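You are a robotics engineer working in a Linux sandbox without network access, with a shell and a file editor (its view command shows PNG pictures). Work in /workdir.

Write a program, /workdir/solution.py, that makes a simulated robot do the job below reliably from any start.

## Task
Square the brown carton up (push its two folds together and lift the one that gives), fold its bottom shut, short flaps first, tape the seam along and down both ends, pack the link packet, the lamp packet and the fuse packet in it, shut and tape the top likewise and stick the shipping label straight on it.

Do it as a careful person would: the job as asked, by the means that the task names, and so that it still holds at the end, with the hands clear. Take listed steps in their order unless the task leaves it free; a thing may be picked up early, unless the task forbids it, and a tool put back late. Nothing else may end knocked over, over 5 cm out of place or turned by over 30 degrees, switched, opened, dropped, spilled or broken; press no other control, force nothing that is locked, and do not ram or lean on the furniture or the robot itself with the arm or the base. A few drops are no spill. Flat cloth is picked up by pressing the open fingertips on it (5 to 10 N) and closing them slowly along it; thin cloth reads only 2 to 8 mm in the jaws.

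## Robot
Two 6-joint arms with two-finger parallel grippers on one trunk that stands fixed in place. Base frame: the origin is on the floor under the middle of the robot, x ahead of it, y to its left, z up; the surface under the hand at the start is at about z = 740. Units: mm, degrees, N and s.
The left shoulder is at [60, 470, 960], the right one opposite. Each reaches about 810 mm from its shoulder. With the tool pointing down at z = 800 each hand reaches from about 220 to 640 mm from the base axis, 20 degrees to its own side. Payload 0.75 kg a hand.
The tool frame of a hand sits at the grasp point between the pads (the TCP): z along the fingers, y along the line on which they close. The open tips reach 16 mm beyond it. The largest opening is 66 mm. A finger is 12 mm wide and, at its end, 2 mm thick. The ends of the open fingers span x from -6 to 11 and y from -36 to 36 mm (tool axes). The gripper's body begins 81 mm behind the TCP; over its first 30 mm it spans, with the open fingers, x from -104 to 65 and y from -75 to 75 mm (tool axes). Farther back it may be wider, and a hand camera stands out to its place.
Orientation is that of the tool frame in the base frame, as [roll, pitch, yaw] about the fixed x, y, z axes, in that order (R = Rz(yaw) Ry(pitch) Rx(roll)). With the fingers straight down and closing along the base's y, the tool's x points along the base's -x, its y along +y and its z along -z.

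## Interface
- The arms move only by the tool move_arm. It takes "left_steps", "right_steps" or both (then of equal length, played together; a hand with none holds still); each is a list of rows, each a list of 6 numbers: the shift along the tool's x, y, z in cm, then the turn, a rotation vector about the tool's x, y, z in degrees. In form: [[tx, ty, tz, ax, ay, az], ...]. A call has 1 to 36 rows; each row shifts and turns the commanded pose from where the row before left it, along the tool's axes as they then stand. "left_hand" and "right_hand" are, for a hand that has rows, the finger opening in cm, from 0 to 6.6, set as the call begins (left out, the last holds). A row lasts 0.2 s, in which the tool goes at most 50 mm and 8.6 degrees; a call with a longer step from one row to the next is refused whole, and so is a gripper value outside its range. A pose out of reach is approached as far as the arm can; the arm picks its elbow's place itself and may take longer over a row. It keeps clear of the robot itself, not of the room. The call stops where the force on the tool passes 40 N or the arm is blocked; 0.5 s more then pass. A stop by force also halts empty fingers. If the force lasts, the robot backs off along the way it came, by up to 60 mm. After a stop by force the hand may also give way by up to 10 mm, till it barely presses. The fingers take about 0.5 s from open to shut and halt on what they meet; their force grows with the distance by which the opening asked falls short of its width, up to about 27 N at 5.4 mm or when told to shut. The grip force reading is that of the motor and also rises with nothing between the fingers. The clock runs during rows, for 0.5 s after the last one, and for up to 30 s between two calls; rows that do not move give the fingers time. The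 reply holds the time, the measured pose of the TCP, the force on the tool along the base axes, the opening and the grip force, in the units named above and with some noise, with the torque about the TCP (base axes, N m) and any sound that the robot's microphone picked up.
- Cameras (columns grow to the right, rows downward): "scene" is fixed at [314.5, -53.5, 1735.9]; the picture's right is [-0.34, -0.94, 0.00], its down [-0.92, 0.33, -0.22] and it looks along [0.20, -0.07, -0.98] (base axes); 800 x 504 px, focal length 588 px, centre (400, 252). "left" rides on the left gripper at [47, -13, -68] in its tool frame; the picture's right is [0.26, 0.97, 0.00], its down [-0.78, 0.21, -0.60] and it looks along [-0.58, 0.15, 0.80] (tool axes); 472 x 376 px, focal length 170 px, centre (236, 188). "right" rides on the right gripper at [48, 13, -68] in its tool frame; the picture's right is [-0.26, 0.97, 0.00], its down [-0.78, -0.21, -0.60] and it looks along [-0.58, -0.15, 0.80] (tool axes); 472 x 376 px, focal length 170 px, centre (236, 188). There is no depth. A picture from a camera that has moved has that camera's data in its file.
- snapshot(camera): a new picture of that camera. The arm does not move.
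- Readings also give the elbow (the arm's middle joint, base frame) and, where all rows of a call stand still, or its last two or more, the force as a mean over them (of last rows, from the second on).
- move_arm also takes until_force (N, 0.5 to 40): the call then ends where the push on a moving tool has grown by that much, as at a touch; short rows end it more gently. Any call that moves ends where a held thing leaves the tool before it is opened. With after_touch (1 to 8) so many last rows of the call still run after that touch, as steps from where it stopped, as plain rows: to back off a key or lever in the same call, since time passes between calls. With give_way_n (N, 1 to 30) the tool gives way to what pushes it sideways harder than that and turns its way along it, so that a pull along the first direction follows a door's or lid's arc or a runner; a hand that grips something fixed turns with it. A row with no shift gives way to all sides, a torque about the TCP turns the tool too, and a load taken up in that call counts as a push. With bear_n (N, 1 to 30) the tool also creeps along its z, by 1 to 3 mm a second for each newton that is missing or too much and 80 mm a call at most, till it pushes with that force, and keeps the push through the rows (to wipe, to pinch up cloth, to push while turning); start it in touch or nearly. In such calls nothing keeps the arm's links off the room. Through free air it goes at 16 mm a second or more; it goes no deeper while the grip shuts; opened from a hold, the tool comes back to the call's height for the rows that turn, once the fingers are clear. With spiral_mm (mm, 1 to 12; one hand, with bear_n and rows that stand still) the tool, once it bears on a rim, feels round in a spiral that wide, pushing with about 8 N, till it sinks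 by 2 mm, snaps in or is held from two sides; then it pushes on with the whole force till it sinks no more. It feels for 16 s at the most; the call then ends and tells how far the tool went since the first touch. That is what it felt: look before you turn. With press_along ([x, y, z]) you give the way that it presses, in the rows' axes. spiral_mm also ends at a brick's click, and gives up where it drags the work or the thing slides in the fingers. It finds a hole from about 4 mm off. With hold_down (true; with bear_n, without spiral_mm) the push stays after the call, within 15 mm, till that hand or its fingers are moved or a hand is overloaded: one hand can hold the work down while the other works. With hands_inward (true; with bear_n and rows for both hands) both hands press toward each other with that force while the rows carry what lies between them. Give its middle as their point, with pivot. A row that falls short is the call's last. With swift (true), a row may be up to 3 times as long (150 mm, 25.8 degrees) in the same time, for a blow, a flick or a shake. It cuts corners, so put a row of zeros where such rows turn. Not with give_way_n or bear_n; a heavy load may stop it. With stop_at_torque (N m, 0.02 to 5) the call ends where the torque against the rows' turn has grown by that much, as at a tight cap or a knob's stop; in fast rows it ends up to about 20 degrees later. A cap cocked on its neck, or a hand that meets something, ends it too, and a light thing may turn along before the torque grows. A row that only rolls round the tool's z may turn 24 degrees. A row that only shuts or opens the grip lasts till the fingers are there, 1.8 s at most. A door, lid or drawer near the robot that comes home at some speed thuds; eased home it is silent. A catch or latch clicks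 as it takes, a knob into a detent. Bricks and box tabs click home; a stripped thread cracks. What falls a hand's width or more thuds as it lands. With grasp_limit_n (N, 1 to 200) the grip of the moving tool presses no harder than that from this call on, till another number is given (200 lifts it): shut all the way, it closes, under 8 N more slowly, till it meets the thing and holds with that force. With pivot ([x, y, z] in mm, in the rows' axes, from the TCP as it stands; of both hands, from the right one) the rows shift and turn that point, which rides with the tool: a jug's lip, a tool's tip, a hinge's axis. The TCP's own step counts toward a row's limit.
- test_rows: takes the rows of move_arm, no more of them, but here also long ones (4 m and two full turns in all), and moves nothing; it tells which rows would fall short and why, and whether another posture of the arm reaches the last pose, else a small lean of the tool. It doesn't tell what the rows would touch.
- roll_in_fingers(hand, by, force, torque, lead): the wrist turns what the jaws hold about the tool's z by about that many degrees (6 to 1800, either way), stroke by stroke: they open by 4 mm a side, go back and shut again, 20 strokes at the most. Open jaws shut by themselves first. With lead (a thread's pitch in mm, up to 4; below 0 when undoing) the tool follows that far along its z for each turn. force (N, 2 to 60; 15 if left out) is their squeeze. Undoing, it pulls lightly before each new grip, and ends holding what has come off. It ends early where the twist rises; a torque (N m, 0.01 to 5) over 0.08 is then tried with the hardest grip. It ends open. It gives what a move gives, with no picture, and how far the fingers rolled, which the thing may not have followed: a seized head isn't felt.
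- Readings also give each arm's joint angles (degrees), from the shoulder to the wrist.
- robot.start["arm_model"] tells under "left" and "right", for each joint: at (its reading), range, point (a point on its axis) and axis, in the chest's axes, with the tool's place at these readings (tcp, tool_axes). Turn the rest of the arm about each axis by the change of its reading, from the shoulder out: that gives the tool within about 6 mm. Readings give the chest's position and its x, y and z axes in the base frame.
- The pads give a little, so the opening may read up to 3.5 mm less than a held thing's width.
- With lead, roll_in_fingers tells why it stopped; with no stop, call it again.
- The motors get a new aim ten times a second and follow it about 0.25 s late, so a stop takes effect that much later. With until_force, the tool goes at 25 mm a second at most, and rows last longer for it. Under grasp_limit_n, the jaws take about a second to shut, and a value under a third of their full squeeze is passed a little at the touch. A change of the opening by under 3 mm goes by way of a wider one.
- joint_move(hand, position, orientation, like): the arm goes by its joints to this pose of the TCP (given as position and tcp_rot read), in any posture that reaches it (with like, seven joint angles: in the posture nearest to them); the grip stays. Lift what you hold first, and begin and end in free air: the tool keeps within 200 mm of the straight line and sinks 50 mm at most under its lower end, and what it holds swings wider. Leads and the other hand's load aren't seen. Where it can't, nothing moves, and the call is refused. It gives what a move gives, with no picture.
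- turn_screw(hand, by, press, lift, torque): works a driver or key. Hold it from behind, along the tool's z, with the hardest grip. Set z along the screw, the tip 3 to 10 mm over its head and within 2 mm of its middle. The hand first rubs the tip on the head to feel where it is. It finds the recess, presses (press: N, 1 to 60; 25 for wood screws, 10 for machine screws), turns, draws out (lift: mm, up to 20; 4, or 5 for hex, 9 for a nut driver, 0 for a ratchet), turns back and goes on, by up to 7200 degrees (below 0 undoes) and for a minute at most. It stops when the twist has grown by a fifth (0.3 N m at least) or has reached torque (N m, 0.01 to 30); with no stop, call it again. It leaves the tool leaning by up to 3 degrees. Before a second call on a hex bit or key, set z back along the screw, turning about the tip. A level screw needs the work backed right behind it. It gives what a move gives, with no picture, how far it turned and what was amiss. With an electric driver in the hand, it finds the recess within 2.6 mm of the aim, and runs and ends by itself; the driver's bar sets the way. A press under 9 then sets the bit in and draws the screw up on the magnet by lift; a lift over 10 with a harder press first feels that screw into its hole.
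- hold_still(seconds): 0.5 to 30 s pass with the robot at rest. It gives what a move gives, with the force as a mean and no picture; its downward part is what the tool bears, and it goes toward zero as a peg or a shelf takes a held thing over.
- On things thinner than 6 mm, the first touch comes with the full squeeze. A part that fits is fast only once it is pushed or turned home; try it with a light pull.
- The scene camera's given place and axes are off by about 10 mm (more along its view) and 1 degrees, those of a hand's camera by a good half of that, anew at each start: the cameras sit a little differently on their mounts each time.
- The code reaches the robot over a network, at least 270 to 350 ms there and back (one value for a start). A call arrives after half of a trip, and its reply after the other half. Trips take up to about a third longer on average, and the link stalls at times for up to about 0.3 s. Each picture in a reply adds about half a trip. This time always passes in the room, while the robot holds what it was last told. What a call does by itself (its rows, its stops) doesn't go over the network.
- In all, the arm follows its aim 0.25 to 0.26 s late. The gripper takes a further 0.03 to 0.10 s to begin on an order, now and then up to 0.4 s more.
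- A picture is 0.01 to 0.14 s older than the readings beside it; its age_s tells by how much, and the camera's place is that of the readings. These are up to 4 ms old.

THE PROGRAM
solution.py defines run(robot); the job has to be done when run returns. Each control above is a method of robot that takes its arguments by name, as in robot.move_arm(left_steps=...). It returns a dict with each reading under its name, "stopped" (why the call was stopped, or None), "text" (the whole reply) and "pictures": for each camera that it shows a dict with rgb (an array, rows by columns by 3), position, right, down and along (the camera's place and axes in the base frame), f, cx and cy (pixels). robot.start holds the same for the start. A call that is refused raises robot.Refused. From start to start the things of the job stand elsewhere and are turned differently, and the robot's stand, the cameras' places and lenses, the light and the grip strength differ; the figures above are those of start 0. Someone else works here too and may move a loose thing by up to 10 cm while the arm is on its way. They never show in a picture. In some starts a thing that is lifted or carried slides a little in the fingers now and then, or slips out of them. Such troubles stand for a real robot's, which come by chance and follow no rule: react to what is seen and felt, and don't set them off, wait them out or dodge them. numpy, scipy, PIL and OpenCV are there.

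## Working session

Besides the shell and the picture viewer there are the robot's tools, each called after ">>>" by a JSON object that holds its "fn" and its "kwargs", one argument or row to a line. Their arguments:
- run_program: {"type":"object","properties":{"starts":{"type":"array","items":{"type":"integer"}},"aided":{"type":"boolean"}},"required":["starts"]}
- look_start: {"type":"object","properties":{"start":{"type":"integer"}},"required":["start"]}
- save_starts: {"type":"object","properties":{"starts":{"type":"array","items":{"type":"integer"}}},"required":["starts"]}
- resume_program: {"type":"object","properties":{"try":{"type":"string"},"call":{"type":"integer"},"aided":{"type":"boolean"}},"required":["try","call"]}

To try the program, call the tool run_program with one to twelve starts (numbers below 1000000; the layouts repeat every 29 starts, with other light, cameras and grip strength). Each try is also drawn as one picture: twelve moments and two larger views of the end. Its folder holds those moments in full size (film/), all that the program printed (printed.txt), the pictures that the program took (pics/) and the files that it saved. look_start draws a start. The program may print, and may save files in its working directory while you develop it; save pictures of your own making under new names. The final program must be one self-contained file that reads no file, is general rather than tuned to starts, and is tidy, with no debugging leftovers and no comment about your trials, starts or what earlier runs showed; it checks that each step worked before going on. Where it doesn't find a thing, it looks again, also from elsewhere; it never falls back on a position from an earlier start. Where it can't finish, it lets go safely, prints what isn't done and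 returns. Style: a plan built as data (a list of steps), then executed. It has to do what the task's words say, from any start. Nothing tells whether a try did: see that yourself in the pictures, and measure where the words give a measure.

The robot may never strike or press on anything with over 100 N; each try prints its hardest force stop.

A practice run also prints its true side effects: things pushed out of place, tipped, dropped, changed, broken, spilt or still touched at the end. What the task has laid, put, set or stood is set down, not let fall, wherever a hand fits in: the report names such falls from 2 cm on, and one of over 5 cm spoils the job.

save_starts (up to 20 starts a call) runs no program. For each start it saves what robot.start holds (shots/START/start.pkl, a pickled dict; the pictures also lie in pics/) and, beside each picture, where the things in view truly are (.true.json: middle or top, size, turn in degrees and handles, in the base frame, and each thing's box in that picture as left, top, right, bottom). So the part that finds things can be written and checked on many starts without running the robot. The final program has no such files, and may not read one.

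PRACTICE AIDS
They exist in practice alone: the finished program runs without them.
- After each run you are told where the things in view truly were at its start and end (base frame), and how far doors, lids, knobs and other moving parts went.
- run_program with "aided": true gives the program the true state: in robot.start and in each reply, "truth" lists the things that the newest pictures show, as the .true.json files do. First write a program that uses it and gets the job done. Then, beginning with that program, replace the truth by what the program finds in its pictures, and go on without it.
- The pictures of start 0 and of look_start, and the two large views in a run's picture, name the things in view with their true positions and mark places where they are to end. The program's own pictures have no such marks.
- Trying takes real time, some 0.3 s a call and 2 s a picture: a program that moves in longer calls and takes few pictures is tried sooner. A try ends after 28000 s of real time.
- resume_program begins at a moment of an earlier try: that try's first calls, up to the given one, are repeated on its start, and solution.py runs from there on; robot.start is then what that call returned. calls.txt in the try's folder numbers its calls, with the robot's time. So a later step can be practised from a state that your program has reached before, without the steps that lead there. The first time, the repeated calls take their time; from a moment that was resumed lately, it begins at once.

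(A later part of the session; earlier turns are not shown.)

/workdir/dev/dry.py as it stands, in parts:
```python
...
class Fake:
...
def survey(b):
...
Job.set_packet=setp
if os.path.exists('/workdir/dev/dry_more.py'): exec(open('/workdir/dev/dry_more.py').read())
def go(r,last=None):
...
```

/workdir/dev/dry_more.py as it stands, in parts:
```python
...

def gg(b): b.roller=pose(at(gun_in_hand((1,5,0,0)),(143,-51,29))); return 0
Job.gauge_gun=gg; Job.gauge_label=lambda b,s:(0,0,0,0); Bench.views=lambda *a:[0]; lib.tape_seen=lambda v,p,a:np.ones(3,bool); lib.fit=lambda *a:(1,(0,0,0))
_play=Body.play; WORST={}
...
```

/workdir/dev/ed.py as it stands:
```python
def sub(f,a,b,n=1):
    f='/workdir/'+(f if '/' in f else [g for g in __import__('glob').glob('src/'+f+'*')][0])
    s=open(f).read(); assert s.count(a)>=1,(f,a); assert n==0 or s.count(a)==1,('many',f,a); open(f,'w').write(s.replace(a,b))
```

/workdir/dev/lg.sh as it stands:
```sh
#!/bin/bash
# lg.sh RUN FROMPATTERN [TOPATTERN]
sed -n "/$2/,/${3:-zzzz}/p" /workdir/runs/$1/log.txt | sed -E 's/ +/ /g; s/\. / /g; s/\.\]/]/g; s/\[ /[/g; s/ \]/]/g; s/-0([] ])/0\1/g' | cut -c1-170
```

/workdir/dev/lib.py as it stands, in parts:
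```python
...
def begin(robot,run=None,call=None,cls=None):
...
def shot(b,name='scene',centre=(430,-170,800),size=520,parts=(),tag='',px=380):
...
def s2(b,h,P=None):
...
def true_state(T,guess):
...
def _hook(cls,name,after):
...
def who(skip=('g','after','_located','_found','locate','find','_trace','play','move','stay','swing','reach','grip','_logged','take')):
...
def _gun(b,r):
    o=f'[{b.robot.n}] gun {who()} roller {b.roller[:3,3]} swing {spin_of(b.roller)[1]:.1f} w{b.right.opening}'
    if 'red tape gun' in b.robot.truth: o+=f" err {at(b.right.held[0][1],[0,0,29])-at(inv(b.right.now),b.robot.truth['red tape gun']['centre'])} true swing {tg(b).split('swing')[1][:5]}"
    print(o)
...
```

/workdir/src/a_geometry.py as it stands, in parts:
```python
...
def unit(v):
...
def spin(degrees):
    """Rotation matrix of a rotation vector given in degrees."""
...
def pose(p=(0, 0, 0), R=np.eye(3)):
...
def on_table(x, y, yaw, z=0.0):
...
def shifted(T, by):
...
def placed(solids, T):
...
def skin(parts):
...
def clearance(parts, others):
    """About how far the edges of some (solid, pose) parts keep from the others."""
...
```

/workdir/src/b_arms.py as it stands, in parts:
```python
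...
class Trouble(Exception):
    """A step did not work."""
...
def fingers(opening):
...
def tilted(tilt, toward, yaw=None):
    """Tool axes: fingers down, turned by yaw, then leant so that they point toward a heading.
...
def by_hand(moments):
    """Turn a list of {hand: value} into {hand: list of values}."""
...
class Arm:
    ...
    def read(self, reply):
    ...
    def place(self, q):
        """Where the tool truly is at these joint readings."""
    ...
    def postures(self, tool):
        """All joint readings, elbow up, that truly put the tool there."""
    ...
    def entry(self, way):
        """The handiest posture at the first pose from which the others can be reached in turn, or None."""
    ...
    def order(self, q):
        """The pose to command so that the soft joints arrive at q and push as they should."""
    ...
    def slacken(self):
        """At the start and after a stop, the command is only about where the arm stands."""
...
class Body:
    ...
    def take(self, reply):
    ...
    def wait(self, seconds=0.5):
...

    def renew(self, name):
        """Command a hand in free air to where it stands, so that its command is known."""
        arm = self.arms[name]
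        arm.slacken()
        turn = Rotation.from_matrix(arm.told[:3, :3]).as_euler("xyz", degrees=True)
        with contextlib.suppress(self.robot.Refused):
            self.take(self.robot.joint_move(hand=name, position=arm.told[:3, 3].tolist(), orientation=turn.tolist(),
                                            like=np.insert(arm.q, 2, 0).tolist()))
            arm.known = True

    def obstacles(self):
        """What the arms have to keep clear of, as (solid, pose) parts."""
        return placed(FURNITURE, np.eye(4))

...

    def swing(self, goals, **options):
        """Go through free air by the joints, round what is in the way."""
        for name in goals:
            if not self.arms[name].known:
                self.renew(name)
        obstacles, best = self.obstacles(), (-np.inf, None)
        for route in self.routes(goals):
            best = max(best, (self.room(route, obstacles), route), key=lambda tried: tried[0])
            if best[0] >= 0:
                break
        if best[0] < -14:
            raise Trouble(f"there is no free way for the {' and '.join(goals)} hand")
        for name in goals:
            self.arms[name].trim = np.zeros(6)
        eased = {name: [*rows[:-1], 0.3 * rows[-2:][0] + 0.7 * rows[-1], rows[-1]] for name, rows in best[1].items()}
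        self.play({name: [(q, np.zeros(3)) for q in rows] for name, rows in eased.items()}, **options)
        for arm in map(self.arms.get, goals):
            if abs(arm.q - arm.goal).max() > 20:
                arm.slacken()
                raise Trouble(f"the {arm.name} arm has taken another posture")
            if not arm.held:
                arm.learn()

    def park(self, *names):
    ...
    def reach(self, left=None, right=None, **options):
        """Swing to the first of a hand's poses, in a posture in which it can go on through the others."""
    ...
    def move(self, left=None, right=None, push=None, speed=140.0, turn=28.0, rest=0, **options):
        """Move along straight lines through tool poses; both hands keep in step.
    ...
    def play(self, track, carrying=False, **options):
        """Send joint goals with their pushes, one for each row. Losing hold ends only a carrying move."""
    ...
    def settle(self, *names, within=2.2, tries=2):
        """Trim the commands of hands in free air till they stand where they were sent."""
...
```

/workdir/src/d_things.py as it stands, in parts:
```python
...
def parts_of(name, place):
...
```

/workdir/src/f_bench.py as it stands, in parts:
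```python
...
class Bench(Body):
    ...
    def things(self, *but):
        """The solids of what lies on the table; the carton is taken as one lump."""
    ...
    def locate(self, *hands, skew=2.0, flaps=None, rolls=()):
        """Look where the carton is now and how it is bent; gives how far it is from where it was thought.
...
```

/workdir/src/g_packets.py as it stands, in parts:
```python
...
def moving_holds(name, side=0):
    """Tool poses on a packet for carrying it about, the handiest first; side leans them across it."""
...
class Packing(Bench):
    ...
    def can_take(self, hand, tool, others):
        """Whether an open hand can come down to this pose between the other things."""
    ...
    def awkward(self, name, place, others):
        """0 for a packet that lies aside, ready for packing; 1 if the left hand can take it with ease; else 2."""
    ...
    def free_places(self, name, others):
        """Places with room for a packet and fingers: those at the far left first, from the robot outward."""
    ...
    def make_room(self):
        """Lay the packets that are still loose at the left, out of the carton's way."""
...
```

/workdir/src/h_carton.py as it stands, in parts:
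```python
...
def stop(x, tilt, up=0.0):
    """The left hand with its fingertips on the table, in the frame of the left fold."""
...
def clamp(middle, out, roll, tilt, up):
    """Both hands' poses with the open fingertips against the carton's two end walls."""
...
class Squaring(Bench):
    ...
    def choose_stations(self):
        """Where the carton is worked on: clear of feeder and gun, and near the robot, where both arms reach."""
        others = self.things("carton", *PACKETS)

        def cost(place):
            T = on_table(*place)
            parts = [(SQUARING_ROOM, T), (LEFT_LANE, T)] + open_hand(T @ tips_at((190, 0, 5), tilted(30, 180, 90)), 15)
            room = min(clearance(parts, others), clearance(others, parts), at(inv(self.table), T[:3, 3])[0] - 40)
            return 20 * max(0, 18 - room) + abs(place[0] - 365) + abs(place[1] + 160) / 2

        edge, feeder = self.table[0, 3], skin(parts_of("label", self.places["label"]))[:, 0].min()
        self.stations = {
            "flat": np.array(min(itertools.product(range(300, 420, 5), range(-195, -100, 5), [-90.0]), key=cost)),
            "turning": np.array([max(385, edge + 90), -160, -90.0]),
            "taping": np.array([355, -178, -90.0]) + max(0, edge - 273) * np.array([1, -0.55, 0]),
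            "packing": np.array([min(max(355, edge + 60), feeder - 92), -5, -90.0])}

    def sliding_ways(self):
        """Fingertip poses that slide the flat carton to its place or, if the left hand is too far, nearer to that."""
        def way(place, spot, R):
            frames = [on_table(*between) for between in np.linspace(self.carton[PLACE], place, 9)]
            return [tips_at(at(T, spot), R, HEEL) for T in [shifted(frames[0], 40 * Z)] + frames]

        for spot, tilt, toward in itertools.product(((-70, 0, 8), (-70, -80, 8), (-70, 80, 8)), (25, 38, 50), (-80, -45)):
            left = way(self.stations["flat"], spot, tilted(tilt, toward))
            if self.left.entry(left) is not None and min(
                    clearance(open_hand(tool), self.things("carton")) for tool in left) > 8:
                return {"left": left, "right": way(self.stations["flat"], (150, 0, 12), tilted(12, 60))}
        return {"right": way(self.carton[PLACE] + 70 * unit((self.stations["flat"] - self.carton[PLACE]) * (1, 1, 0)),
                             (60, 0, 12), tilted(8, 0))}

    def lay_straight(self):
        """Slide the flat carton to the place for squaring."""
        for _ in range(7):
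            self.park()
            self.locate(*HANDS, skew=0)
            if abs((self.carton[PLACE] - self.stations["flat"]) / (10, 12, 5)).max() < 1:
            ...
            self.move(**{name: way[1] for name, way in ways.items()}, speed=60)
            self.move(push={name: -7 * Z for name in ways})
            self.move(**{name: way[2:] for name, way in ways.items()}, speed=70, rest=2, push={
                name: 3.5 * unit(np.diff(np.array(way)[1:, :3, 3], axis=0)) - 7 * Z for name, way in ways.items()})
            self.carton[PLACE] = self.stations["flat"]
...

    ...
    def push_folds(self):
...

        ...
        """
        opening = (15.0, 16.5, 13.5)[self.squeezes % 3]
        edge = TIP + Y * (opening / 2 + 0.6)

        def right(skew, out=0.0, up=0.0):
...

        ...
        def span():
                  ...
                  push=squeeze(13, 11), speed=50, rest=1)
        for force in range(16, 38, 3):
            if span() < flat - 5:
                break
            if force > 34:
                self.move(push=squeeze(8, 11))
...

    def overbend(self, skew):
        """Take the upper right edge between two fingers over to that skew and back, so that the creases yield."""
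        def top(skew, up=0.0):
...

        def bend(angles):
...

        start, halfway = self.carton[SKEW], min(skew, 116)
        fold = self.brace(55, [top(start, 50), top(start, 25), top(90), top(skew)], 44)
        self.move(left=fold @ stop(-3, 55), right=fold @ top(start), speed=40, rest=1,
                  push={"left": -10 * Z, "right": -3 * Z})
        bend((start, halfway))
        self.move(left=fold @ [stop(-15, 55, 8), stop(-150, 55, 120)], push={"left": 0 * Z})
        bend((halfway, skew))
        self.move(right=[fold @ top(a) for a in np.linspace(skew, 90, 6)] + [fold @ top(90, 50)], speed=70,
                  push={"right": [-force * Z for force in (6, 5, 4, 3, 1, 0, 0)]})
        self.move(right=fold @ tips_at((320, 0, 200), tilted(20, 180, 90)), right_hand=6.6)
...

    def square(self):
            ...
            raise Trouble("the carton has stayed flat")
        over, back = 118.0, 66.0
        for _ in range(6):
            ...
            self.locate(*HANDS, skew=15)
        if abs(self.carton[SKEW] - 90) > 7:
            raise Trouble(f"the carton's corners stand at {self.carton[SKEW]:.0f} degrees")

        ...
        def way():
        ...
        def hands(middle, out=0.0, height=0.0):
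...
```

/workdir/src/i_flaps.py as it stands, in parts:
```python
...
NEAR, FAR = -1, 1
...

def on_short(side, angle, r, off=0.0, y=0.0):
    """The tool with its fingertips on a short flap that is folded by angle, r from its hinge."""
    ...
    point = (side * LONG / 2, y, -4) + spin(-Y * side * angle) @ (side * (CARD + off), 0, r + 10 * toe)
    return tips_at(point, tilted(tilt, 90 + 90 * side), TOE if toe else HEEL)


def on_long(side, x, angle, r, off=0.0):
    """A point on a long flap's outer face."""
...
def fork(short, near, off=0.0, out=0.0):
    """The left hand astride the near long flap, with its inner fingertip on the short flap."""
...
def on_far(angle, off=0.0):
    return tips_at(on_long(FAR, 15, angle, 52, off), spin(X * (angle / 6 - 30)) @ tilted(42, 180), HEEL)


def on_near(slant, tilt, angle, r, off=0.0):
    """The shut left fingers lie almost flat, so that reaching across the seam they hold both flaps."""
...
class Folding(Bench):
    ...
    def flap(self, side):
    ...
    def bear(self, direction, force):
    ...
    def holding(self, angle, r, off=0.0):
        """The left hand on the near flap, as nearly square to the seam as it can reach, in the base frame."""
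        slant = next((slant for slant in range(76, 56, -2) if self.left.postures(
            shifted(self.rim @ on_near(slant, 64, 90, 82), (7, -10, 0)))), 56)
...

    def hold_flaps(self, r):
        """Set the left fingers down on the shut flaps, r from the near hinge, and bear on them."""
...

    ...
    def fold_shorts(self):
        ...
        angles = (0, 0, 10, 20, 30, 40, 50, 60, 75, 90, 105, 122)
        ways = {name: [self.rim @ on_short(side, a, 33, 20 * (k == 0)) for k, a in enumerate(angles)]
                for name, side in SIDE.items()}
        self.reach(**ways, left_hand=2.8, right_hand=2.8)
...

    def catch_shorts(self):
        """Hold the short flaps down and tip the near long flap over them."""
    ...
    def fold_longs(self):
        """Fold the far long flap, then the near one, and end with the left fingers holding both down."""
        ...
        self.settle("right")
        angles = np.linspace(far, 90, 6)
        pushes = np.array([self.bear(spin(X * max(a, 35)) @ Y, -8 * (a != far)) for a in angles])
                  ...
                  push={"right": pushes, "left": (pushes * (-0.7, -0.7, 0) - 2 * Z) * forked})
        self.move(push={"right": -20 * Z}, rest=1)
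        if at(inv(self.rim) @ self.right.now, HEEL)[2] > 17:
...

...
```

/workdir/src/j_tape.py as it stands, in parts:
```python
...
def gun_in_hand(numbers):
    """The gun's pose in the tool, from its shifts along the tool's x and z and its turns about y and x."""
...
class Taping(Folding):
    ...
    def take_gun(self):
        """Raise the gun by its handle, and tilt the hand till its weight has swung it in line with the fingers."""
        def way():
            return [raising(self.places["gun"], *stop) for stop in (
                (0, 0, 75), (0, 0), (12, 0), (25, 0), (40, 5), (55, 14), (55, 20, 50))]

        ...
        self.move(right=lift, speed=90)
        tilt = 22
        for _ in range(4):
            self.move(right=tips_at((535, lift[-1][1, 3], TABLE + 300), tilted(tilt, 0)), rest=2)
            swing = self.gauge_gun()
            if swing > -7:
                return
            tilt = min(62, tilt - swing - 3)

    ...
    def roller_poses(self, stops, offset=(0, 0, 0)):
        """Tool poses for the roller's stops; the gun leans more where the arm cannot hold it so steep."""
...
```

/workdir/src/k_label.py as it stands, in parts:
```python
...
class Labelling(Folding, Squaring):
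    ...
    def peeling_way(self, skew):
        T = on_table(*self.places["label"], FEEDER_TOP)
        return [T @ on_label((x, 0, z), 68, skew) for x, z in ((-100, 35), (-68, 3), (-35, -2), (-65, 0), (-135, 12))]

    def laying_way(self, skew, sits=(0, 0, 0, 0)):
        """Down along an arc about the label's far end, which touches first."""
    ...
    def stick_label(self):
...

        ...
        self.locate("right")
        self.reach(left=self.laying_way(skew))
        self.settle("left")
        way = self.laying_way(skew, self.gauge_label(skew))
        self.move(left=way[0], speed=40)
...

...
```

```bash
cd /workdir; cat > tmp/e1.py <<'E'
import sys; sys.path.insert(0,'dev')
from ed import sub
import re
s=open('src/b_arms.py').read()
a=s.index('    def renew(self, name):'); b=s.index('    def obstacles(self):')
s=s[:a]+'''    def hop(self, name, q):
        """Go a short way by the robot's own joint move: it passes a straight wrist, and the command is then known."""
        arm = self.arms[name]
        told = arm.order(q)
        turn = Rotation.from_matrix(told[:3, :3]).as_euler("xyz", degrees=True)
        with contextlib.suppress(self.robot.Refused):
            stopped = self.take(self.robot.joint_move(hand=name, position=told[:3, 3].tolist(),
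                                                      orientation=turn.tolist(), like=np.insert(q, 2, 0).tolist()))
            arm.told, arm.known = told, True
            if stopped:
                arm.slacken()
                raise Trouble(f"a move was stopped: {stopped}")

'''+s[b:]
open('src/b_arms.py','w').write(s)
sub('b','''        for name in goals:
            if not self.arms[name].known:
                self.renew(name)
        obstacles''','''        obstacles''')
sub('b','''        for name in goals:
            self.arms[name].trim = np.zeros(6)
        eased = {name: [*rows[:-1], 0.3 * rows[-2:][0] + 0.7 * rows[-1], rows[-1]] for name, rows in best[1].items()}
        self.play({name: [(q, np.zeros(3)) for q in rows] for name, rows in eased.items()}, **options)
''','''        for arm in map(self.arms.get, goals):
            arm.trim, arm.push = np.zeros(6), np.zeros(3)
            if not arm.known:
                self.hop(arm.name, arm.goal)
        self.follow({name: np.array([*rows[:-1], 0.3 * rows[-2:][0] + 0.7 * rows[-1], rows[-1]])
                     for name, rows in best[1].items()}, **options)
''')
sub('b','''    def swing(self, goals, **options):''','''    def follow(self, route, **options):
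        """Play a route's rows, with a hop wherever a wrist is about straight."""
        straight = {name: rows[:-1, 4] * rows[1:, 4] < 60 for name, rows in route.items()}
        cuts = np.flatnonzero(np.any(list(straight.values()), 0)) + 1
        for start, end in zip([0, *cuts], [*cuts, None]):
            self.play({name: [(q, np.zeros(3)) for q in rows[start:end]] for name, rows in route.items()}, **options)
            for name in route:
                if end and straight[name][end - 1]:
                    self.hop(name, route[name][end])

    def swing(self, goals, **options):''')
# squaring
sub('h','''            self.move(push={name: -7 * Z for name in ways})''','''            self.move(push={name: -14 * Z for name in ways})''')
sub('h','''name: 3.5 * unit(np.diff(np.array(way)[1:, :3, 3], axis=0)) - 7 * Z for''','''name: 5.5 * unit(np.diff(np.array(way)[1:, :3, 3], axis=0)) - 14 * Z for''')
sub('h','((-70, 0, 8), (-70, -80, 8), (-70, 80, 8))','((-70, 0, 12), (-70, -80, 12), (-70, 80, 12))')
sub('h','''        for force in range(16, 38, 3):
            if span() < flat - 5:
                break
            if force > 34:''','''        for force in range(16, 35, 3):
            if span() < flat - 5:
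                break
            if force > 31:''')
sub('h','(15.0, 16.5, 13.5)[self.squeezes % 3]','(16.0, 17.5, 14.5)[self.squeezes % 3]')
sub('h','''    def overbend(self, skew):
        """Take the upper right edge between two fingers over to that skew and back, so that the creases yield."""''','''    def overbend(self):
        """Take the upper right edge between two fingers well beyond square and back, so that the creases yield."""''')
sub('h','start, halfway = self.carton[SKEW], min(skew, 116)','start, halfway, skew = self.carton[SKEW], 116, 141')
sub('h','''        self.move(left=fold @ stop(-3, 55), right=fold @ top(start), speed=40, rest=1,
                  push={"left": -10 * Z, "right": -3 * Z})''','''        self.move(left=fold @ stop(-5, 55, 6), right=fold @ top(start, 8), speed=40)
        self.move(left=fold @ stop(-5, 55), right=fold @ top(start), push={"left": -8 * Z, "right": -3 * Z}, speed=40)''')
sub('h','''        bend((halfway, skew))
''','''        bend((halfway, skew))
        self.wait(1.5)
''')
s=open('src/h_carton.py').read()
a=s.index('        over, back = 118.0, 66.0'); b=s.index('        if abs(self.carton[SKEW] - 90) > 7:')
s=s[:a]+'''        for _ in range(4):
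            if self.carton[SKEW] > 87:
                break
            self.overbend()
            self.locate(*HANDS, skew=15)
'''+s[b:]
open('src/h_carton.py','w').write(s)
sub('h','''            return 20 * max(0, 18 - room) + abs(place[0] - 365) + abs(place[1] + 160) / 2''','''            return 20 * max(0, 18 - room) + abs(place[0] - 365) + abs(place[1] - min(-160, left_edge - 436)) / 2''')
sub('h','''        edge, feeder = self.table[0, 3], skin(parts_of("label", self.places["label"]))[:, 0].min()''','''        (edge, left_edge), feeder = self.table[:2, 3], skin(parts_of("label", self.places["label"]))[:, 0].min()''')
# label
sub('k','(-65, 0), (-135, 12))]','(-65, 0), (-135, 12),\n                                                             (-135, 110))]')
sub('k','''        self.reach(left=self.laying_way(skew))
        self.settle("left")
''','''        way = self.laying_way(skew)
        self.reach(left=[shifted(way[0], self.bear(X, -60) + 40 * Z), *way])
        self.move(left=way[0], speed=70)
''')
E
python tmp/e1.py; V=1 python dev/dry.py 20 1 2 3 9 2>&1 | sed -E 's/(push_folds|overbend|g|lay_tape):1[0-9]+ (lthings -0|arms -2.), //g' | cut -c1-550
```

```text
1 [244.1 326.4   0.6]   link l 20 [267. 277.   1.]   lamp l 20 [347. 277.   1.]   fuse l 0 [427. 278.   1.] ok 273 calls 723 s cpu 8 [[365.0, -160.0], [385.0, -160.0], [355.0, -178.0], [355.0, -5.0]]
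    lay_tape:130 rreach -3, g:141 rreach -3, withdraw:444 lreach -4, follow:313 lreach -4, lay_tape:130 arms -0
2 [246.4 324.8  -0.8]   link l 0 [522. 289.  89.]   lamp l 0 [412. 272.  -1.] ok 263 calls 702 s cpu 8 [[365.0, -160.0], [385.0, -160.0], [355.0, -178.0], [355.0, -5.0]]
    lay_tape:130 rreach -3, g:141 rreach -3, withdraw:444 lreach -4, follow:313 lreach -4, lay_tape:130 arms -0
3 [343.4 250.9  -0.7]   lamp l 0 [549. 198.  -1.] FAIL lay the packets aside there is no way to move the packets aside ['make_room:80', 'next_shift:69']
9 [244.9 324.2  -0.2]   lamp l 0 [267. 274.  -0.] ok 253 calls 682 s cpu 8 [[350.0, -160.0], [385.0, -160.0], [355.0, -178.0], [355.0, -5.0]]
    follow:313 lreach -6, pick_packet:95 lreach -4, pick_packet:97 lreach -1, pick_packet:98 lreach -1, pick_packet:102 lreach -6, lay_tape:130 rreach -3, g:141 rreach -3, withdraw:444 lreach -4, carry:200 lthings -1, lay_tape:130 arms -0
```

```bash
cd /workdir; cat > tmp/t_room.py <<'E'
import sys; sys.path.insert(0,'dev')
from dry import *
r=Fake(3); b=r.b=Job(r); survey(b); b.choose_stations(); print(b.stations['flat'],b.places)
b.places['lamp']=np.r_[549,198,-1.]
for n in ('fuse','link'):
    o=b.things(n); T=on_table(*b.places[n]); print(n,b.awkward(n,b.places[n],b.things(n,'carton')),[(h[0],i) for i,hold in enumerate(moving_holds(n)) for h in HANDS if b.can_take(h,T@hold,o)])
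    print([(p.round().tolist(),b.awkward(n,p,o),round(clearance(parts_of(n,p),[(LEFT_LANE,on_table(*b.stations['flat']))]))) for p in itertools.islice(b.free_places(n,o),0,24,3)])
E
python tmp/t_room.py
```

```text
[ 400. -185.  -90.] {'gun': array([ 575.1, -554.8,   14.9]), 'label': array([604.8,  56.5,  -8.3]), 'link': array([478.4,  67.7,  66.1]), 'lamp': array([589.9, 220. , -55.5]), 'fuse': array([438.2, 206.7, -61.5])}
fuse 0 [('l', 0), ('l', 1), ('l', 2), ('l', 3), ('l', 4), ('l', 5), ('l', 6), ('l', 8), ('l', 9), ('l', 10), ('l', 12)]
[([365.0, 201.0, -1.0], 0, 8), ([389.0, 200.0, -1.0], 0, 8), ([413.0, 200.0, -1.0], 0, 7), ([437.0, 200.0, -1.0], 0, 7), ([461.0, 199.0, -1.0], 0, 7), ([621.0, 197.0, -1.0], 2, 118), ([645.0, 197.0, -1.0], 2, 142), ([669.0, 197.0, -1.0], 2, 166)]
link 1 [('l', 0), ('l', 1), ('l', 3), ('l', 4), ('l', 7), ('l', 8), ('l', 11), ('l', 13)]
[([629.0, 197.0, -1.0], 2, 123), ([653.0, 197.0, -1.0], 2, 147), ([659.0, 215.0, 89.0], 1, 143), ([683.0, 214.0, 89.0], 2, 159), ([667.0, 195.0, 89.0], 2, 133), ([691.0, 194.0, 89.0], 2, 156), ([675.0, 175.0, 89.0], 2, 140), ([363.0, 101.0, -1.0], 1, -35)]
```

```bash
cd /workdir; cat > tmp/e1.py <<'E'
import sys; sys.path.insert(0,'dev')
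from ed import sub
sub('g','''        """A packet, hand, hold and new place with which the table gets tidier."""
        for side, wanted, name in itertools.product((0, 14, -14), (0, 1), levels):
            if levels[name] <= wanted:
                continue
''','''        """A packet, hand, hold and new place with which the table gets tidier or, failing that, the row closer."""
        for closing, side, wanted, name in itertools.product((False, True), (0, 14, -14), (0, 1), levels):
            if levels[name] + wanted if closing else levels[name] <= wanted:
                continue
''')
sub('g','''                if self.awkward(name, place, others) > wanted:''','''                if closing and place[0] > T[0, 3] - 12 or self.awkward(name, place, others) > wanted:''')
sub('g','for _ in range(8):','for _ in range(10):')
E
python tmp/e1.py; cat > tmp/t_room.py <<'E'
import sys,io,contextlib; sys.path.insert(0,'dev')
from dry import *
rng=np.random.default_rng(int(sys.argv[1]))
for k in (3,3,3,3,3,3,5,5,5,13,13,0,0,7,8,1,2,9):
    r=Fake(k); b=r.b=Job(r); survey(b); tb=r.L[2]
    for n in PACKETS: b.places.pop(n)
    for n in PACKETS:
        while 1:
            p=np.r_[rng.uniform(max(300,tb[0]+50),min(600,tb[0]+370)),rng.uniform(-110,tb[1]-25),rng.uniform(-90,90)]
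            if clearance(parts_of(n,p),b.things())>20: b.places[n]=p; break
    st={n:b.places[n].round().tolist() for n in PACKETS}; b.choose_stations(); o=io.StringIO(); t=time.time()
    try:
        with contextlib.redirect_stdout(o): b.make_room()
        print(k,'ok',o.getvalue().count('['),round(time.time()-t),end=' | ')
    except Trouble as e: print('\n',k,e,st,o.getvalue())
E
(python tmp/t_room.py 1 & V=1 python dev/dry.py 20 3 2>&1 | sed -E 's/(push_folds|overbend|g|lay_tape):1[0-9]+ (lthings -0|arms -2.), //g' | cut -c1-750 > tmp/o.txt; wait; echo; cat tmp/o.txt)
```

```text
3 ok 3 5 | 3 ok 3 2 | 3 ok 2 0 | 3 ok 3 1 | 3 ok 3 4 | 3 ok 2 5 | 
 5 there is no way to move the packets aside {'link': [332.0, 21.0, -73.0], 'lamp': [539.0, 5.0, -86.0], 'fuse': [337.0, 247.0, -90.0]}    link l 0 [246. 227.  -1.]   lamp r 38 [325. 147.  -1.]
5 ok 3 1 | 5 ok 3 0 | 13 ok 2 0 | 13 ok 1 0 | 0 ok 2 1 | 0 ok 2 0 | 7 ok 3 0 | 8 ok 2 0 | 1 ok 1 0 | 2 ok 2 0 | 9 ok 2 0 | 
3 [343.4 250.9  -0.7]   lamp l 0 [549. 198.  -1.]   lamp l 0 [533. 198.  -1.]   fuse l 0 [365. 201.  -1.]   lamp l 0 [437. 200.  -1.]   link l 0 [517. 199.  -1.]
   left [(555, [45, 47, -64]), (569, [42, 49, -60]), (577, [39, 51, -56]), (584, [37, 53, -53]), (591, [35, 55, -50]), (598, [32, 58, -47]), (603, [30, 61, -44]), (607,), (613,), (616,), (624,), (630,)]
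 FAIL shut and tape its bottom the left hand cannot reach all that it has to ['fold_shorts:81', 'reach:3', 'reach:352']
```

```bash
cd /workdir; cat > tmp/t_st.py <<'E'
import sys,io,contextlib; sys.path.insert(0,'dev')
from dry import *
r=Fake(3); b=r.b=Job(r); survey(b); gg(b)
def d(a,Ts): return round(max(np.linalg.norm(at(T,-a.hand*Z)-a.shoulder) for T in Ts))
for st in [(355,-178,-90),(381,-192,-90)]+[(x,y,w) for x,w in ((421,-90),(424,-80),(428,-70)) for y in (-190,-205,-220)]:
    o=''
    for roll in (-90,90):
        b.carton=np.r_[st,roll,90,np.zeros(8)]; R=b.rim
        P=b.roller_poses(UP_THE_FIRST_END); lean=[round(np.degrees(np.arccos(-T[2,2]))) for T in P]
        o+=f" | sh {d(b.left,[R@on_short(-1,122,33)])} fk {d(b.left,[R@fork(91,0)])} ho {d(b.left,[b.holding(90,82,18)])} {d(b.left,[b.holding(90,20,15)])} {d(b.left,[shifted(b.holding(18,55,30),25*Z)])} R {d(b.right,P)} {d(b.right,b.roller_poses(OVER_THE_TOP,20*Y))} {lean[1:6] if roll<0 else ''}"
    print(st,o)
E
python tmp/t_st.py
```

```text
(355, -178, -90)  | sh 560 fk 514 ho 584 587 583 R 591 593 [5, 9, 13, 16, 18] | sh 560 fk 514 ho 584 599 583 R 591 593 
(381, -192, -90)  | sh 585 fk 538 ho 592 594 586 R 596 600 [5, 9, 13, 16, 18] | sh 585 fk 538 ho 592 608 586 R 596 600 
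(421, -190, -90)  | sh 607 fk 556 ho 591 591 577 R 600 600 [7, 12, 14, 16, 18] | sh 607 fk 556 ho 591 607 577 R 600 600 
(421, -205, -90)  | sh 618 fk 568 ho 591 592 576 R 598 598 [6, 10, 13, 16, 18] | sh 618 fk 568 ho 591 609 576 R 598 598 
(421, -220, -90)  | sh 630 fk 581 ho 593 594 576 R 597 601 [5, 9, 13, 16, 18] | sh 630 fk 581 ho 593 613 576 R 597 601 
(424, -190, -80)  | sh 592 fk 554 ho 589 599 592 R 600 601 [6, 11, 15, 16, 18] | sh 592 fk 554 ho 589 615 592 R 600 601 
(424, -205, -80)  | sh 604 fk 567 ho 598 609 601 R 600 601 [5, 9, 13, 16, 18] | sh 604 fk 567 ho 598 625 601 R 600 601 
(424, -220, -80)  | sh 617 fk 580 ho 612 623 616 R 594 598 [5, 9, 13, 16, 18] | sh 617 fk 580 ho 612 639 616 R 594 598 
(428, -190, -70)  | sh 584 fk 560 ho 609 629 632 R 601 642 [5, 10, 15, 17, 18] | sh 584 fk 560 ho 609 642 632 R 601 642 
(428, -205, -70)  | sh 597 fk 574 ho 624 643 646 R 599 643 [5, 9, 13, 16, 18] | sh 597 fk 574 ho 624 656 646 R 599 643 
(428, -220, -70)  | sh 609 fk 587 ho 638 658 661 R 592 646 [5, 9, 13, 16, 18] | sh 609 fk 587 ho 638 670 661 R 592 646 
```

```bash
cd /workdir; cat > tmp/e1.py <<'E'
import sys; sys.path.insert(0,'dev')
from ed import sub
sub('i','def on_short(side, angle, r, off=0.0, y=0.0):','def on_short(side, angle, r, off=0.0, y=0.0, slant=0.0):')
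sub('i','tilted(tilt, 90 + 90 * side), TOE if toe else HEEL)','tilted(tilt, 90 + 90 * side + slant), TOE if toe else HEEL)')
sub('i','''        ways = {name: [self.rim @ on_short(side, a, 33, 20 * (k == 0)) for k, a in enumerate(angles)]
''','''        slant = {"left": np.interp(self.carton[0], (385, 425), (0, 22)), "right": 0}
        ways = {name: [self.rim @ on_short(side, a, 33, 20 * (k == 0), 0, slant[name]) for k, a in enumerate(angles)]
''')
s=open('src/i_flaps.py').read()
a=s.index('        slant = next((slant for'); b=s.index('    def hold_flaps')
s=s[:a]+'''        tilt, farthest = (64, 82) if r > 40 else (49 - 4 * self.upper_end, r)
        slant = next((slant for slant in range(76, 48, -2) if self.left.postures(
            shifted(self.rim @ on_near(slant, tilt, 90, farthest), (7, -10, 0)))), 48)
        return self.rim @ on_near(slant, tilt, angle, r, off)

'''+s[b:]
open('src/i_flaps.py','w').write(s)
sub('h','''np.array([355, -178, -90.0]) + max(0, edge - 273) * np.array([1, -0.55, 0]),''','''np.array([max(355, edge + 80), np.interp(edge, (273, 300, 345), (-178, -191, -194)), -90.0]),''')
E
python tmp/e1.py; V=1 python dev/dry.py 20 3 0 2>&1 | sed -E 's/(push_folds|overbend):1[0-9]+ (lthings -0|arms -2.), //g' | cut -c1-850
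```

```text
3 [343.4 250.9  -0.7]   lamp l 0 [549. 198.  -1.]   lamp l 0 [533. 198.  -1.]   fuse l 0 [365. 201.  -1.]   lamp l 0 [437. 200.  -1.]   link l 0 [517. 199.  -1.]
   left [(502, [41, 40, -62]), (560, [30, 46, -47]), (619,)]
 FAIL shut and tape its bottom the left hand cannot reach all that it has to ['fold_longs:121', 'catch_shorts:98', 'reach:3']
0 [298.5 274.6   0.1]   link l 0 [553. 225.   0.]   fuse l 0 [321. 225.   0.]   lamp r 50 [393. 145.   0.]   lamp l 0 [393. 225.   0.] ok 286 calls 752 s cpu 8 [[365.0, -160.0], [389.0, -160.0], [379.0, -190.0], [359.0, -5.0]]
    follow:313 lreach -6, pick_packet:95 lreach -4, pick_packet:97 lreach -1, pick_packet:98 lreach -1, pick_packet:102 lreach -6, fold_shorts:85 lreach -6, fold_shorts:91 lreach -10, fold_near:154 lreach -2, hold_flaps:58 lreach -3, hold_flaps:60 lreach -1, lay_tape:130 arms -6, lay_tape:130 rreach -9, g:141 arms -23, g:141 lreach -1, g:141 rreach -7, lay_tape:138 arms -22, lay_tape:138 lreach -0, lay_tape:139 arms -22, lay_tape:139 lreach -4, withdraw:438 lreach -1, withdraw:444 lreach -6
```

```bash
cd /workdir; grep -h "] gun " runs/055_start{2,8,9}/log.txt | sed -E 's/ +/ /g' | awk '{printf "%s %s/%s; ", substr($3,1,4), $(NF>12?0:0)=="" ? "" : "", $0}' | grep -oE "(take|lay_)[a-z_]*:[0-9]+ roller [^s]*swing -?[0-9.]+|true swing +-?[0-9.]+" | sed -E 's/roller.*swing//; s/true swing/T/' | tr '\n' ' '; echo; grep -h "] roll" runs/055_start8/log.txt | sed -E 's/ +/ /g; s/\. / /g; s/\.\]/]/g; s/\[ /[/g; s/ \]/]/g' | cut -c1-170
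```

```text
T -23. T -1.3 T 0.0 T -0.9 T -23. T 0.4 T 1.0 T 0.3 T -11. T -3.1 T -3.4 T -2.7 T -10. T -3.0 T -3.1 T -3.4 T -12. T -1.8 T -1.3 T -2.0 T -12. T -1.1 T -0.8 T -1.2 
[242] roll (-128, -55, 9, 0, 0, 0) off miss [1 -1 -2] roller [-123 2 -55] lean 8 side 0 nom [-127 -1 -57] w21.8 F[-4 -4 -6] c[371 -193 -92]
[246] roll (-114, -55, 5, 0, 9.5, 32) off [0 0 0] miss [-2 -1 -1] roller [-115 -1 -57] lean 13 side -1 nom [-84 -1 -58] w23.0 F[12 21 1] c[370 -197 -92]
[248] roll (-82, 14, 20, 90, 13, 28) off [-2 0 0] miss [-3 0 -1] roller [-89 11 12] lean 27 side 2 nom [-60 1 4] w22.7 F[10 9 5] c[370 -197 -92]
[257] roll (126, -11, 85, 180, 0, 0) off miss [1 1 -3] roller [129 13 -28] lean 80 side 2 nom [127 1 -14] w22.1 F[-3 3 -3] c[371 -197 -92]
[259] roll (111, -14, 85, 180, 9.5, -25) off [0 0 0] miss [-4 -1 -3] roller [114 4 -18] lean 78 side 3 nom [105 -1 8] w22.7 F[4 -11 -8] c[372 -195 -91]
[261] roll (111, -59, 84, 180, 9.5, -25) off [-4 1 -0] miss [-1 -0 0] roller [115 6 -60] lean 77 side 4 nom [104 1 -34] w22.7 F[1 -8 -0] c[372 -194 -90]
[263] roll (220, 40, 35, 180, 0, -20) off miss [-1 -3 1] roller [229 -1 42] lean 29 side 3 nom [202 -3 52] w22.7 F[-6 2 -8] c[372 -194 -90]
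[480] roll (-128, -55, 9, 0, 0, 0) off miss [3 -1 -5] roller [-123 -0 -56] lean 8 side -0 nom [-125 -1 -60] w21.8 F[-3 -4 -4] c[373 -194 -95]
[484] roll (-114, -55, 5, 0, 9.5, 32) off [0 0 0] miss [-4 -1 1] roller [-114 -2 -54] lean 13 side -1 nom [-86 -1 -56] w23.4 F[10 20 -1] c[373 -194 -95]
[486] roll (-82, 14, 20, 90, 13, 28) off [-3 1 0] miss [-1 2 -2] roller [-89 11 12] lean 27 side 1 nom [-60 2 3] w22.7 F[9 8 3] c[370 -197 -97]
[495] roll (126, -11, 85, 180, 0, 0) off miss [3 4 -4] roller [131 11 -26] lean 81 side 1 nom [129 4 -15] w22.1 F[-3 2 -2] c[370 -196 -97]
[497] roll (111, -14, 85, 180, 9.5, -25) off [0 0 0] miss [-3 -0 -2] roller [115 6 -15] lean 78 side 0 nom [106 -0 9] w22.7 F[2 -8 -9] c[370 -196 -97]
[499] roll (111, -59, 84, 180, 9.5, -25) off [-3 0 -0] miss [0 3 -2] roller [114 10 -60] lean 77 side 1 nom [106 3 -36] w22.7 F[-3 -5 0] c[370 -196 -97]
[501] roll (220, 40, 35, 180, 0, -20) off miss [3 0 2] roller [232 8 44] lean 28 side 1 nom [206 0 53] w22.7 F[-0 0 -7] c[370 -196 -97]
```

```bash
cd /workdir; cat > tmp/e1.py <<'E'
import sys; sys.path.insert(0,'dev')
from ed import sub
sub('h','np.interp(edge, (273, 300, 345), (-178, -191, -194))','np.interp(edge, (300, 345), (-178, -162))')
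sub('j','''        tilt = 22
''','''        tilt, wanted = 22, np.interp(self.carton[0], (355, 420), (-3, -14))
''')
sub('j','if swing > -7:','if swing > wanted - 4:')
sub('j','tilt - swing - 3)','tilt - swing + wanted)')
sub('j','''till its weight has swung it in line with the fingers."""''','''till its weight has swung it in line with the fingers.

        For a carton that stands farther off, the gun is left pointing a little forward.
        """''')
sub('dev/dry_more.py','def gg(b): b.roller=pose(at(gun_in_hand((1,5,0,0)),(143,-51,29))); return 0','''def gg(b):
    s=np.interp(b.carton[0],(355,420),(-1,-11)); b.roller=pose(at(gun_in_hand((1,5,s,0)),(143,-51,29)),spin(Y*s)); b.right.held=placed(GUN,gun_in_hand((1,5,s,0))); return s''')
E
python tmp/e1.py; V=1 python dev/dry.py 20 3 0 2>&1 | sed -E 's/(push_folds|overbend):1[0-9]+ (lthings -0|arms -2.), //g' | cut -c1-850
```

```text
3 [343.4 250.9  -0.7]   lamp l 0 [549. 198.  -1.]   lamp l 0 [533. 198.  -1.]   fuse l 0 [365. 201.  -1.]   lamp l 0 [437. 200.  -1.]   link l 0 [517. 199.  -1.]
   right [(568, [50, 121, 9]), (576, [44, 110, 25]), (600, [39, 108, 40]), (664,), (596, [25, 105, 42]), (597, [21, 110, 43]), (597, [24, 111, 42]), (601, [27, 114, 42]), (600, [28, 114, 42]), (600, [28, 115, 41]), (597, [27, 115, 40]), (569, [29, 107, 29]), (527, [34, 111, 2]), (516, [39, 111, -5]), (479, [53, 115, -35]), (480, [57, 119, -47]), (472, [59, 119, -45]), (470, [56, 115, -49])]
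 FAIL shut and tape its bottom the right hand cannot reach all that it has to ['lay_tape:130', 'reach:3', 'reach:352']
0 [298.5 274.6   0.1]   link l 0 [553. 225.   0.]   fuse l 0 [321. 225.   0.]   lamp r 50 [393. 145.   0.]   lamp l 0 [393. 225.   0.] ok 286 calls 752 s cpu 8 [[365.0, -160.0], [389.0, -160.0], [379.0, -178.0], [359.0, -5.0]]
    follow:313 lreach -7, pick_packet:95 lreach -4, pick_packet:97 lreach -1, pick_packet:98 lreach -1, pick_packet:102 lreach -6, catch_shorts:109 lreach -8, fold_longs:128 lreach -8, fold_longs:134 lreach -2, fold_near:154 lreach -1, hold_flaps:58 lreach -2, lay_tape:133 rreach -9, lay_tape:133 arms -5, g:141 arms -23, g:141 rreach -9, lay_tape:141 arms -22, lay_tape:142 arms -23, lay_tape:142 lreach -3, withdraw:444 lreach -7
```

```bash
cd /workdir; cat > tmp/e1.py <<'E'
import sys; sys.path.insert(0,'dev')
from ed import sub
sub('j','(355, 420), (-3, -14))','(355, 420), (-2, 10))')
sub('j','the gun is left pointing a little forward.','it is to swing a little beyond, which brings the wrist nearer.')
sub('dev/dry_more.py','(-1,-11)','(-3,8)')
E
python tmp/e1.py; V=1 python dev/dry.py 20 3 0 2>&1 | sed -E 's/(push_folds|overbend):1[0-9]+ (lthings -0|arms -2.), //g' | cut -c1-950
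```

```text
3 [343.4 250.9  -0.7]   lamp l 0 [549. 198.  -1.]   lamp l 0 [533. 198.  -1.]   fuse l 0 [365. 201.  -1.]   lamp l 0 [437. 200.  -1.]   link l 0 [517. 199.  -1.]
   left [(541, [92, 73, -55]), (570,), (568,), (554, [92, 65, -69]), (539, [92, 60, -84]), (524, [94, 55, -102]), (507, [100, 50, -122]), (492, [109, 46, -145]), (480, [121, 45, -170]), (482, [122, 46, -171])]
 FAIL turn it over the left hand cannot reach all that it has to ['stand:214', 'carry:190', 'reach:3']
0 [298.5 274.6   0.1]   link l 0 [553. 225.   0.]   fuse l 0 [321. 225.   0.]   lamp r 50 [393. 145.   0.]   lamp l 0 [393. 225.   0.] ok 286 calls 753 s cpu 8 [[365.0, -160.0], [389.0, -160.0], [379.0, -178.0], [359.0, -5.0]]
    follow:313 lreach -7, pick_packet:95 lreach -4, pick_packet:97 lreach -1, pick_packet:98 lreach -1, pick_packet:102 lreach -6, catch_shorts:109 lreach -8, fold_longs:128 lreach -8, fold_longs:134 lreach -2, lay_tape:133 rreach -11, lay_tape:133 arms -7, g:141 arms -23, g:141 rreach -12, lay_tape:141 arms -22, lay_tape:142 arms -23, fold_near:154 lreach -1, hold_flaps:58 lreach -2, lay_tape:142 lreach -3, withdraw:444 lreach -7
```

```bash
cd /workdir; python - <<'E'
import sys,io,contextlib; sys.path.insert(0,'dev')
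from dry import *
r=Fake(3); b=r.b=Job(r); survey(b); b.choose_stations(); a=b.left; print(a.limits.T,a.hand,a.shoulder,a.upper,a.fore)
b.carton=np.r_[b.stations['taping'],-90,90,[90]*4,[0]*4]
T=clamp(b.middle,0,-55+90,72,0)['left']; print(T[:3,3],at(T,-200*Z)); a.limits=a.limits*3; print(a.postures(T))
E
```

```text
[[-175. -104.    2. -175. -105. -175.]
 [ 175.   70.  178.  175.  126.  175.]] 199.73036824679414 [ 60. 470. 960.] 305.8576466266619 300.01563292601935
[427.2 -44.8 862.2] [477.8 145.4 897.6]
[array([ 37.9,  57.4,  68.1,  94.9,  65.4, -68.1]), array([ 37.9,  57.4,  68.1, -85.1, -65.4, 111.9])]
```

```bash
cd /workdir; cat > tmp/e1.py <<'E'
import sys; sys.path.insert(0,'dev')
from ed import sub
sub('h','''        self.reach(**by_hand([hands(self.middle, 35, 70)] + [hands(middle) for middle in way()]),
''','''        for first in first + np.array([0, 10, 20, -10, 30]):
            ways = by_hand([hands(shifted(middle, 12 * X)) for middle in way()])
            if all(self.arms[name].entry(ways[name]) is not None for name in HANDS):
                break
        self.reach(**by_hand([hands(self.middle, 35, 70)] + [hands(middle) for middle in way()]),
''')
sub('h','The hands begin rolled by first,','The hands begin rolled by about first,')
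E
python tmp/e1.py; V=1 python dev/dry.py 20 3 2>&1 | sed -E 's/(push_folds|overbend):1[0-9]+ (lthings -0|arms -2.), //g' | cut -c150-1250
```

```text
. 199.  -1.]


reach -8, fold_longs:128 lreach -8, fold_longs:134 lreach -2, lay_tape:133 rreach -11, lay_tape:133 arms -7, g:141 arms -23, g:141 rreach -12, lay_tape:141 arms -22, lay_tape:142 arms -23, carry:204 lthings -0, carry:204 rthings -0, carry:206 lthings -0, carry:206 rthings -0, carry:207 lthings -0, carry:207 rthings -0, lay_tape:142 lreach -1, hold_flaps:58 lreach -0
```

```bash
cd /workdir; python dev/dry.py 20 3 5 6 7 8 13 2>&1 | sed -E 's/   (lamp|fuse|link) [lr] [0-9]+ \[[^]]*\]//g' | cut -c1-250; cat > solution.py <<'E'
import sys; sys.path.insert(0,'/workdir/dev')
from lib import *
def tt(b,tag):
    b.robot.snapshot(camera='scene'); T=b.robot.truth; s=true_state(T,b.carton)
    print(tag,s[:5].round(1),s[FLAPS[b.upper_end]].round(),s2(b,'left'),s2(b,'right'))
def run(robot):
    b=begin(robot,'055_start1',170); self=b
    far=self.flap(FAR); way = [shifted(on_far(far, 15), 45 * Z), on_far(far, 10), on_far(90)]
    b.catch_shorts(); tt(b,'caught')
    self.move(right=self.rim @ way[:2]); self.settle('right'); tt(b,'ready')
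    for a in (0,9,18,27,36,54):
        p=self.bear(spin(X * max(a, 35)) @ Y, -8*(a>0))
        self.move(right=self.rim@on_far(a),speed=35,push={'right':p,'left':p*(-.7,-.7,0)-2*Z}); tt(b,a)
        if gap(b.left.now,b.left.aimed)[0]>15: break
    shot(b); shot(b,'left'); shot(b,'right')
E
```

```text
3 [343.4 250.9  -0.7]
  from [  75.5   53.9   41.4  -42.7   66.4 -172.2] [array([ 75.5,  53.5,  39.3, 138. , -68.2,   5.9])] 588
 ok 296 calls 777 s cpu 19 [[400.0, -185.0], [433.0, -160.0], [423.0, -163.0], [403.0, -5.0]]
5 [200.3 277.8  -0.5] ok 292 calls 777 s cpu 6 [[300.0, -165.0], [385.0, -160.0], [355.0, -178.0], [347.0, -5.0]]
6 [244.4 324.2  -0.2] ok 263 calls 701 s cpu 5 [[365.0, -160.0], [385.0, -160.0], [355.0, -178.0], [355.0, -5.0]]
7 [292.2 272.3  -0.1] ok 280 calls 745 s cpu 5 [[365.0, -165.0], [385.0, -160.0], [372.0, -178.0], [355.0, -5.0], [372.0, -178.0]]
8 [296.4 276.5   0. ] ok 272 calls 721 s cpu 5 [[365.0, -160.0], [386.0, -160.0], [376.0, -178.0], [356.0, -5.0]]
13 [200.  273.7  -0.3] ok 272 calls 721 s cpu 5 [[340.0, -160.0], [385.0, -160.0], [355.0, -178.0], [355.0, -5.0]]
```

>>> {"fn": "resume_program", "kwargs": {
  "try": "055_start1",
  "call": 170,
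  "aided": true
}}

```text
start 1: the program ran to its end; ended at 349 s after 30 calls; force stops 0; side effects: ks carton back bottom is still touched; ks carton front bottom is still touched; picture: runs/056_start1/film.png
truly, at the start (base frame, mm): brown carton middle [376.0, -131.0, 742.0], turned -86.0 degrees; link packet middle [467.0, 31.0, 757.0], turned 99.0 degrees; brown carton inside top [334.0, -134.0, 813.0], turned -86.0 degrees; lamp packet middle [474.0, 145.0, 759.0], turned 129.0 degrees; fuse packet middle [298.0, 165.0, 755.0], turned 112.0 degrees; shipping label middle [573.0, 90.0, 815.0], turned -90.0 degrees; brown carton left bottom flap middle [294.0, -107.0, 748.0], turned to 0.0 degrees (shut 90.0, open 0.0); brown carton left wall middle [373.0, -101.0, 748.0], turned to 2.0 degrees (shut 90.0, open 0.0); brown carton front bottom flap middle [292.0, -137.0, 742.0], turned to 0.0 degrees (shut 90.0, open 0.0); brown carton left top flap middle [453.0, -95.0, 748.0], turned to 0.0 degrees (shut 90.0, open 0.0); brown carton back bottom flap middle [302.0, -276.0, 751.0], turned to 0.0 degrees (shut 90.0, open 0.0); brown carton front top flap middle [459.0, -125.0, 742.0], turned to 0.0 degrees (shut 90.0, open 0.0); brown carton back wall middle [386.0, -270.0, 751.0], turned to 178.0 degrees (shut 90.0, open 0.0); label feeder middle [606.0, 90.0, 777.0], turned -90.0 degrees; brown carton back top flap middle [469.0, -264.0, 751.0], turned to 0.0 degrees (shut 90.0, open 0.0)
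truly, at the end (base frame, mm): brown carton middle [274.0, -179.0, 859.0], turned -94.0 degrees; brown carton inside top [346.0, -185.0, 901.0], turned -94.0 degrees; lamp packet middle [347.0, 276.0, 759.0], turned 180.0 degrees; fuse packet middle [428.0, 276.0, 755.0], turned 180.0 degrees; shipping label middle [573.0, 90.0, 815.0], turned -90.0 degrees; brown carton back bottom flap middle [394.0, -188.0, 933.0], turned to 42.7 degrees (shut 90.0, open 0.0); brown carton left bottom flap middle [351.0, -119.0, 906.0], turned to 86.2 degrees (shut 90.0, open 0.0); brown carton front bottom flap middle [296.0, -181.0, 936.0], turned to 36.6 degrees (shut 90.0, open 0.0); brown carton left wall middle [354.0, -83.0, 859.0], turned to 90.2 degrees (shut 90.0, open 0.0); brown carton right bottom flap middle [341.0, -251.0, 906.0], turned to 85.7 degrees (shut 90.0, open 0.0); brown carton back wall middle [418.0, -190.0, 859.0], turned to 89.8 degrees (shut 90.0, open 0.0); brown carton left top flap middle [354.0, -83.0, 779.0], turned to 0.0 degrees (shut 90.0, open 0.0); brown carton front top flap middle [275.0, -179.0, 775.0], turned to 0.1 degrees (shut 90.0, open 0.0); brown carton back top flap middle [419.0, -190.0, 775.0], turned to -1.8 degrees (shut 90.0, open 0.0); red tape gun middle [464.0, -506.0, 769.0], turned 10.0 degrees; label feeder middle [606.0, 90.0, 777.0], turned -90.0 degrees
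truly, parts that move: brown carton left bottom flap turns from 90 (shut) to 0 (open) degrees: 0 at the start, 0 to 112 on the way, 86.2 at the end; brown carton left wall turns from 90 (shut) to 0 (open) degrees: 2 at the start, 2 to 135.1 on the way, 90.2 at the end; brown carton front bottom flap turns from 90 (shut) to 0 (open) degrees: 0 at the start, 0 to 36.6 on the way, 36.6 at the end; brown carton left top flap turns from 90 (shut) to 0 (open) degrees: 0 at the start, 0 to 0 on the way, 0 at the end; brown carton back bottom flap turns from 90 (shut) to 0 (open) degrees: 0 at the start, 0 to 42.7 on the way, 42.7 at the end; brown carton front top flap turns from 90 (shut) to 0 (open) degrees: 0 at the start, -1.4 to 0.1 on the way, 0.1 at the end; brown carton back wall turns from 90 (shut) to 0 (open) degrees: 178 at the start, 45 to 178 on the way, 89.8 at the end; brown carton back top flap turns from 90 (shut) to 0 (open) degrees: 0 at the start, -1.8 to 1.7 on the way, -1.8 at the end
```

```bash
cd /workdir; dev/lg.sh 056_start1 caught
```

```text
caught [352.7 -181.1 -91.6 -90.5 90] [34 85 0 85] l [287 -116 913] e[1 0 3] F[-5 6 2] r [386 -222 1004] e[2 1 0] F[1 0 -4]
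ready [353 -181.1 -91.6 -90.7 90] [34 85 0 85] l [287 -117 914] e[1 0 3] F[-4 5 2] r [443 -180 962] e[0 1 1] F[-6 -2 0]
0 [353 -181.1 -91.6 -90.9 90] [35 85 0 85] l [287 -117 914] e[1 0 3] F[-4 6 1] r [433 -181 959] e[1 1 -2] F[10 3 -1]
9 [352.3 -181.6 -92 -90.8 90] [35 85 11 85] l [287 -117 914] e[1 0 3] F[-5 2 1] r [422 -182 959] e[-2 0 -3] F[14 3 2]
18 [350.3 -183 -93.4 -90.8 90] [36 85 14 85] l [287 -117 913] e[1 0 3] F[-8 4 0] r [417 -185 958] e[1 -3 -2] F[15 1 3]
27 [348.9 -184 -93.9 -90.6 90.1] [36 85 21 85] l [286 -117 913] e[0 0 3] F[-4 -1 0] r [410 -186 957] e[2 -3 -1] F[15 1 3]
36 [348.7 -183.9 -94 -90.5 90.1] [36 85 30 85] l [286 -117 912] e[0 0 2] F[-8 5 0] r [403 -185 953] e[2 -2 -1] F[13 1 3]
54 [346.3 -184.6 -94.3 -90 90.1] [36 86 42 86] l [283 -117 912] e[-3 -1 1] F[-3 0 1] r [393 -187 944] e[5 -4 1] F[12 1 5]
```

```bash
cd /workdir; cat > tmp/e1.py <<'E'
import sys; sys.path.insert(0,'dev')
from ed import sub
sub('i','on_long(FAR, 15, angle, 52, off)','on_long(FAR, 15, angle, 60 - angle / 15, off)')
s=open('src/i_flaps.py').read()
a=s.index('        angles = np.linspace(far, 90, 6)'); b=s.index('        self.move(push={"right": -20 * Z}, rest=1)')
s=s[:a]+'''        yielded = 0 * Z
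        for angles in np.split(np.linspace(far, 90, 9), 3):
            pushes = np.array([self.bear(spin(X * max(a - 10, 25)) @ Y, -10 * (a != far)) for a in angles])
            self.move(right=[shifted(self.rim @ on_far(a), yielded) for a in angles], speed=25,
                      push={"right": pushes, "left": (pushes * (-0.8, -0.8, 0) - 3 * Z) * forked})
            yielded = (at(self.left.now, TIP) - at(self.left.aimed, TIP)) * (1, 1, 0) * forked
            if np.linalg.norm(yielded) > 22:
                raise Trouble("the carton gives way to the push on its far flap")
'''+s[b:]
open('src/i_flaps.py','w').write(s)
E
python tmp/e1.py; cat > solution.py <<'E'
import sys; sys.path.insert(0,'/workdir/dev')
from lib import *
import lib
def tt(b,r,*a,**k):
    b.robot.snapshot(camera='scene'); T=b.robot.truth; s=true_state(T,b.carton)
    print(who(),s[:5].round(1),s[FLAPS[b.upper_end]].round(),s2(b,'left'),s2(b,'right'))
def run(robot):
    b=begin(robot,'055_start1',170); self=b
    lib._hook(Body,'move',tt)
    b.fold_longs()
E
```

```text
(no output)
```

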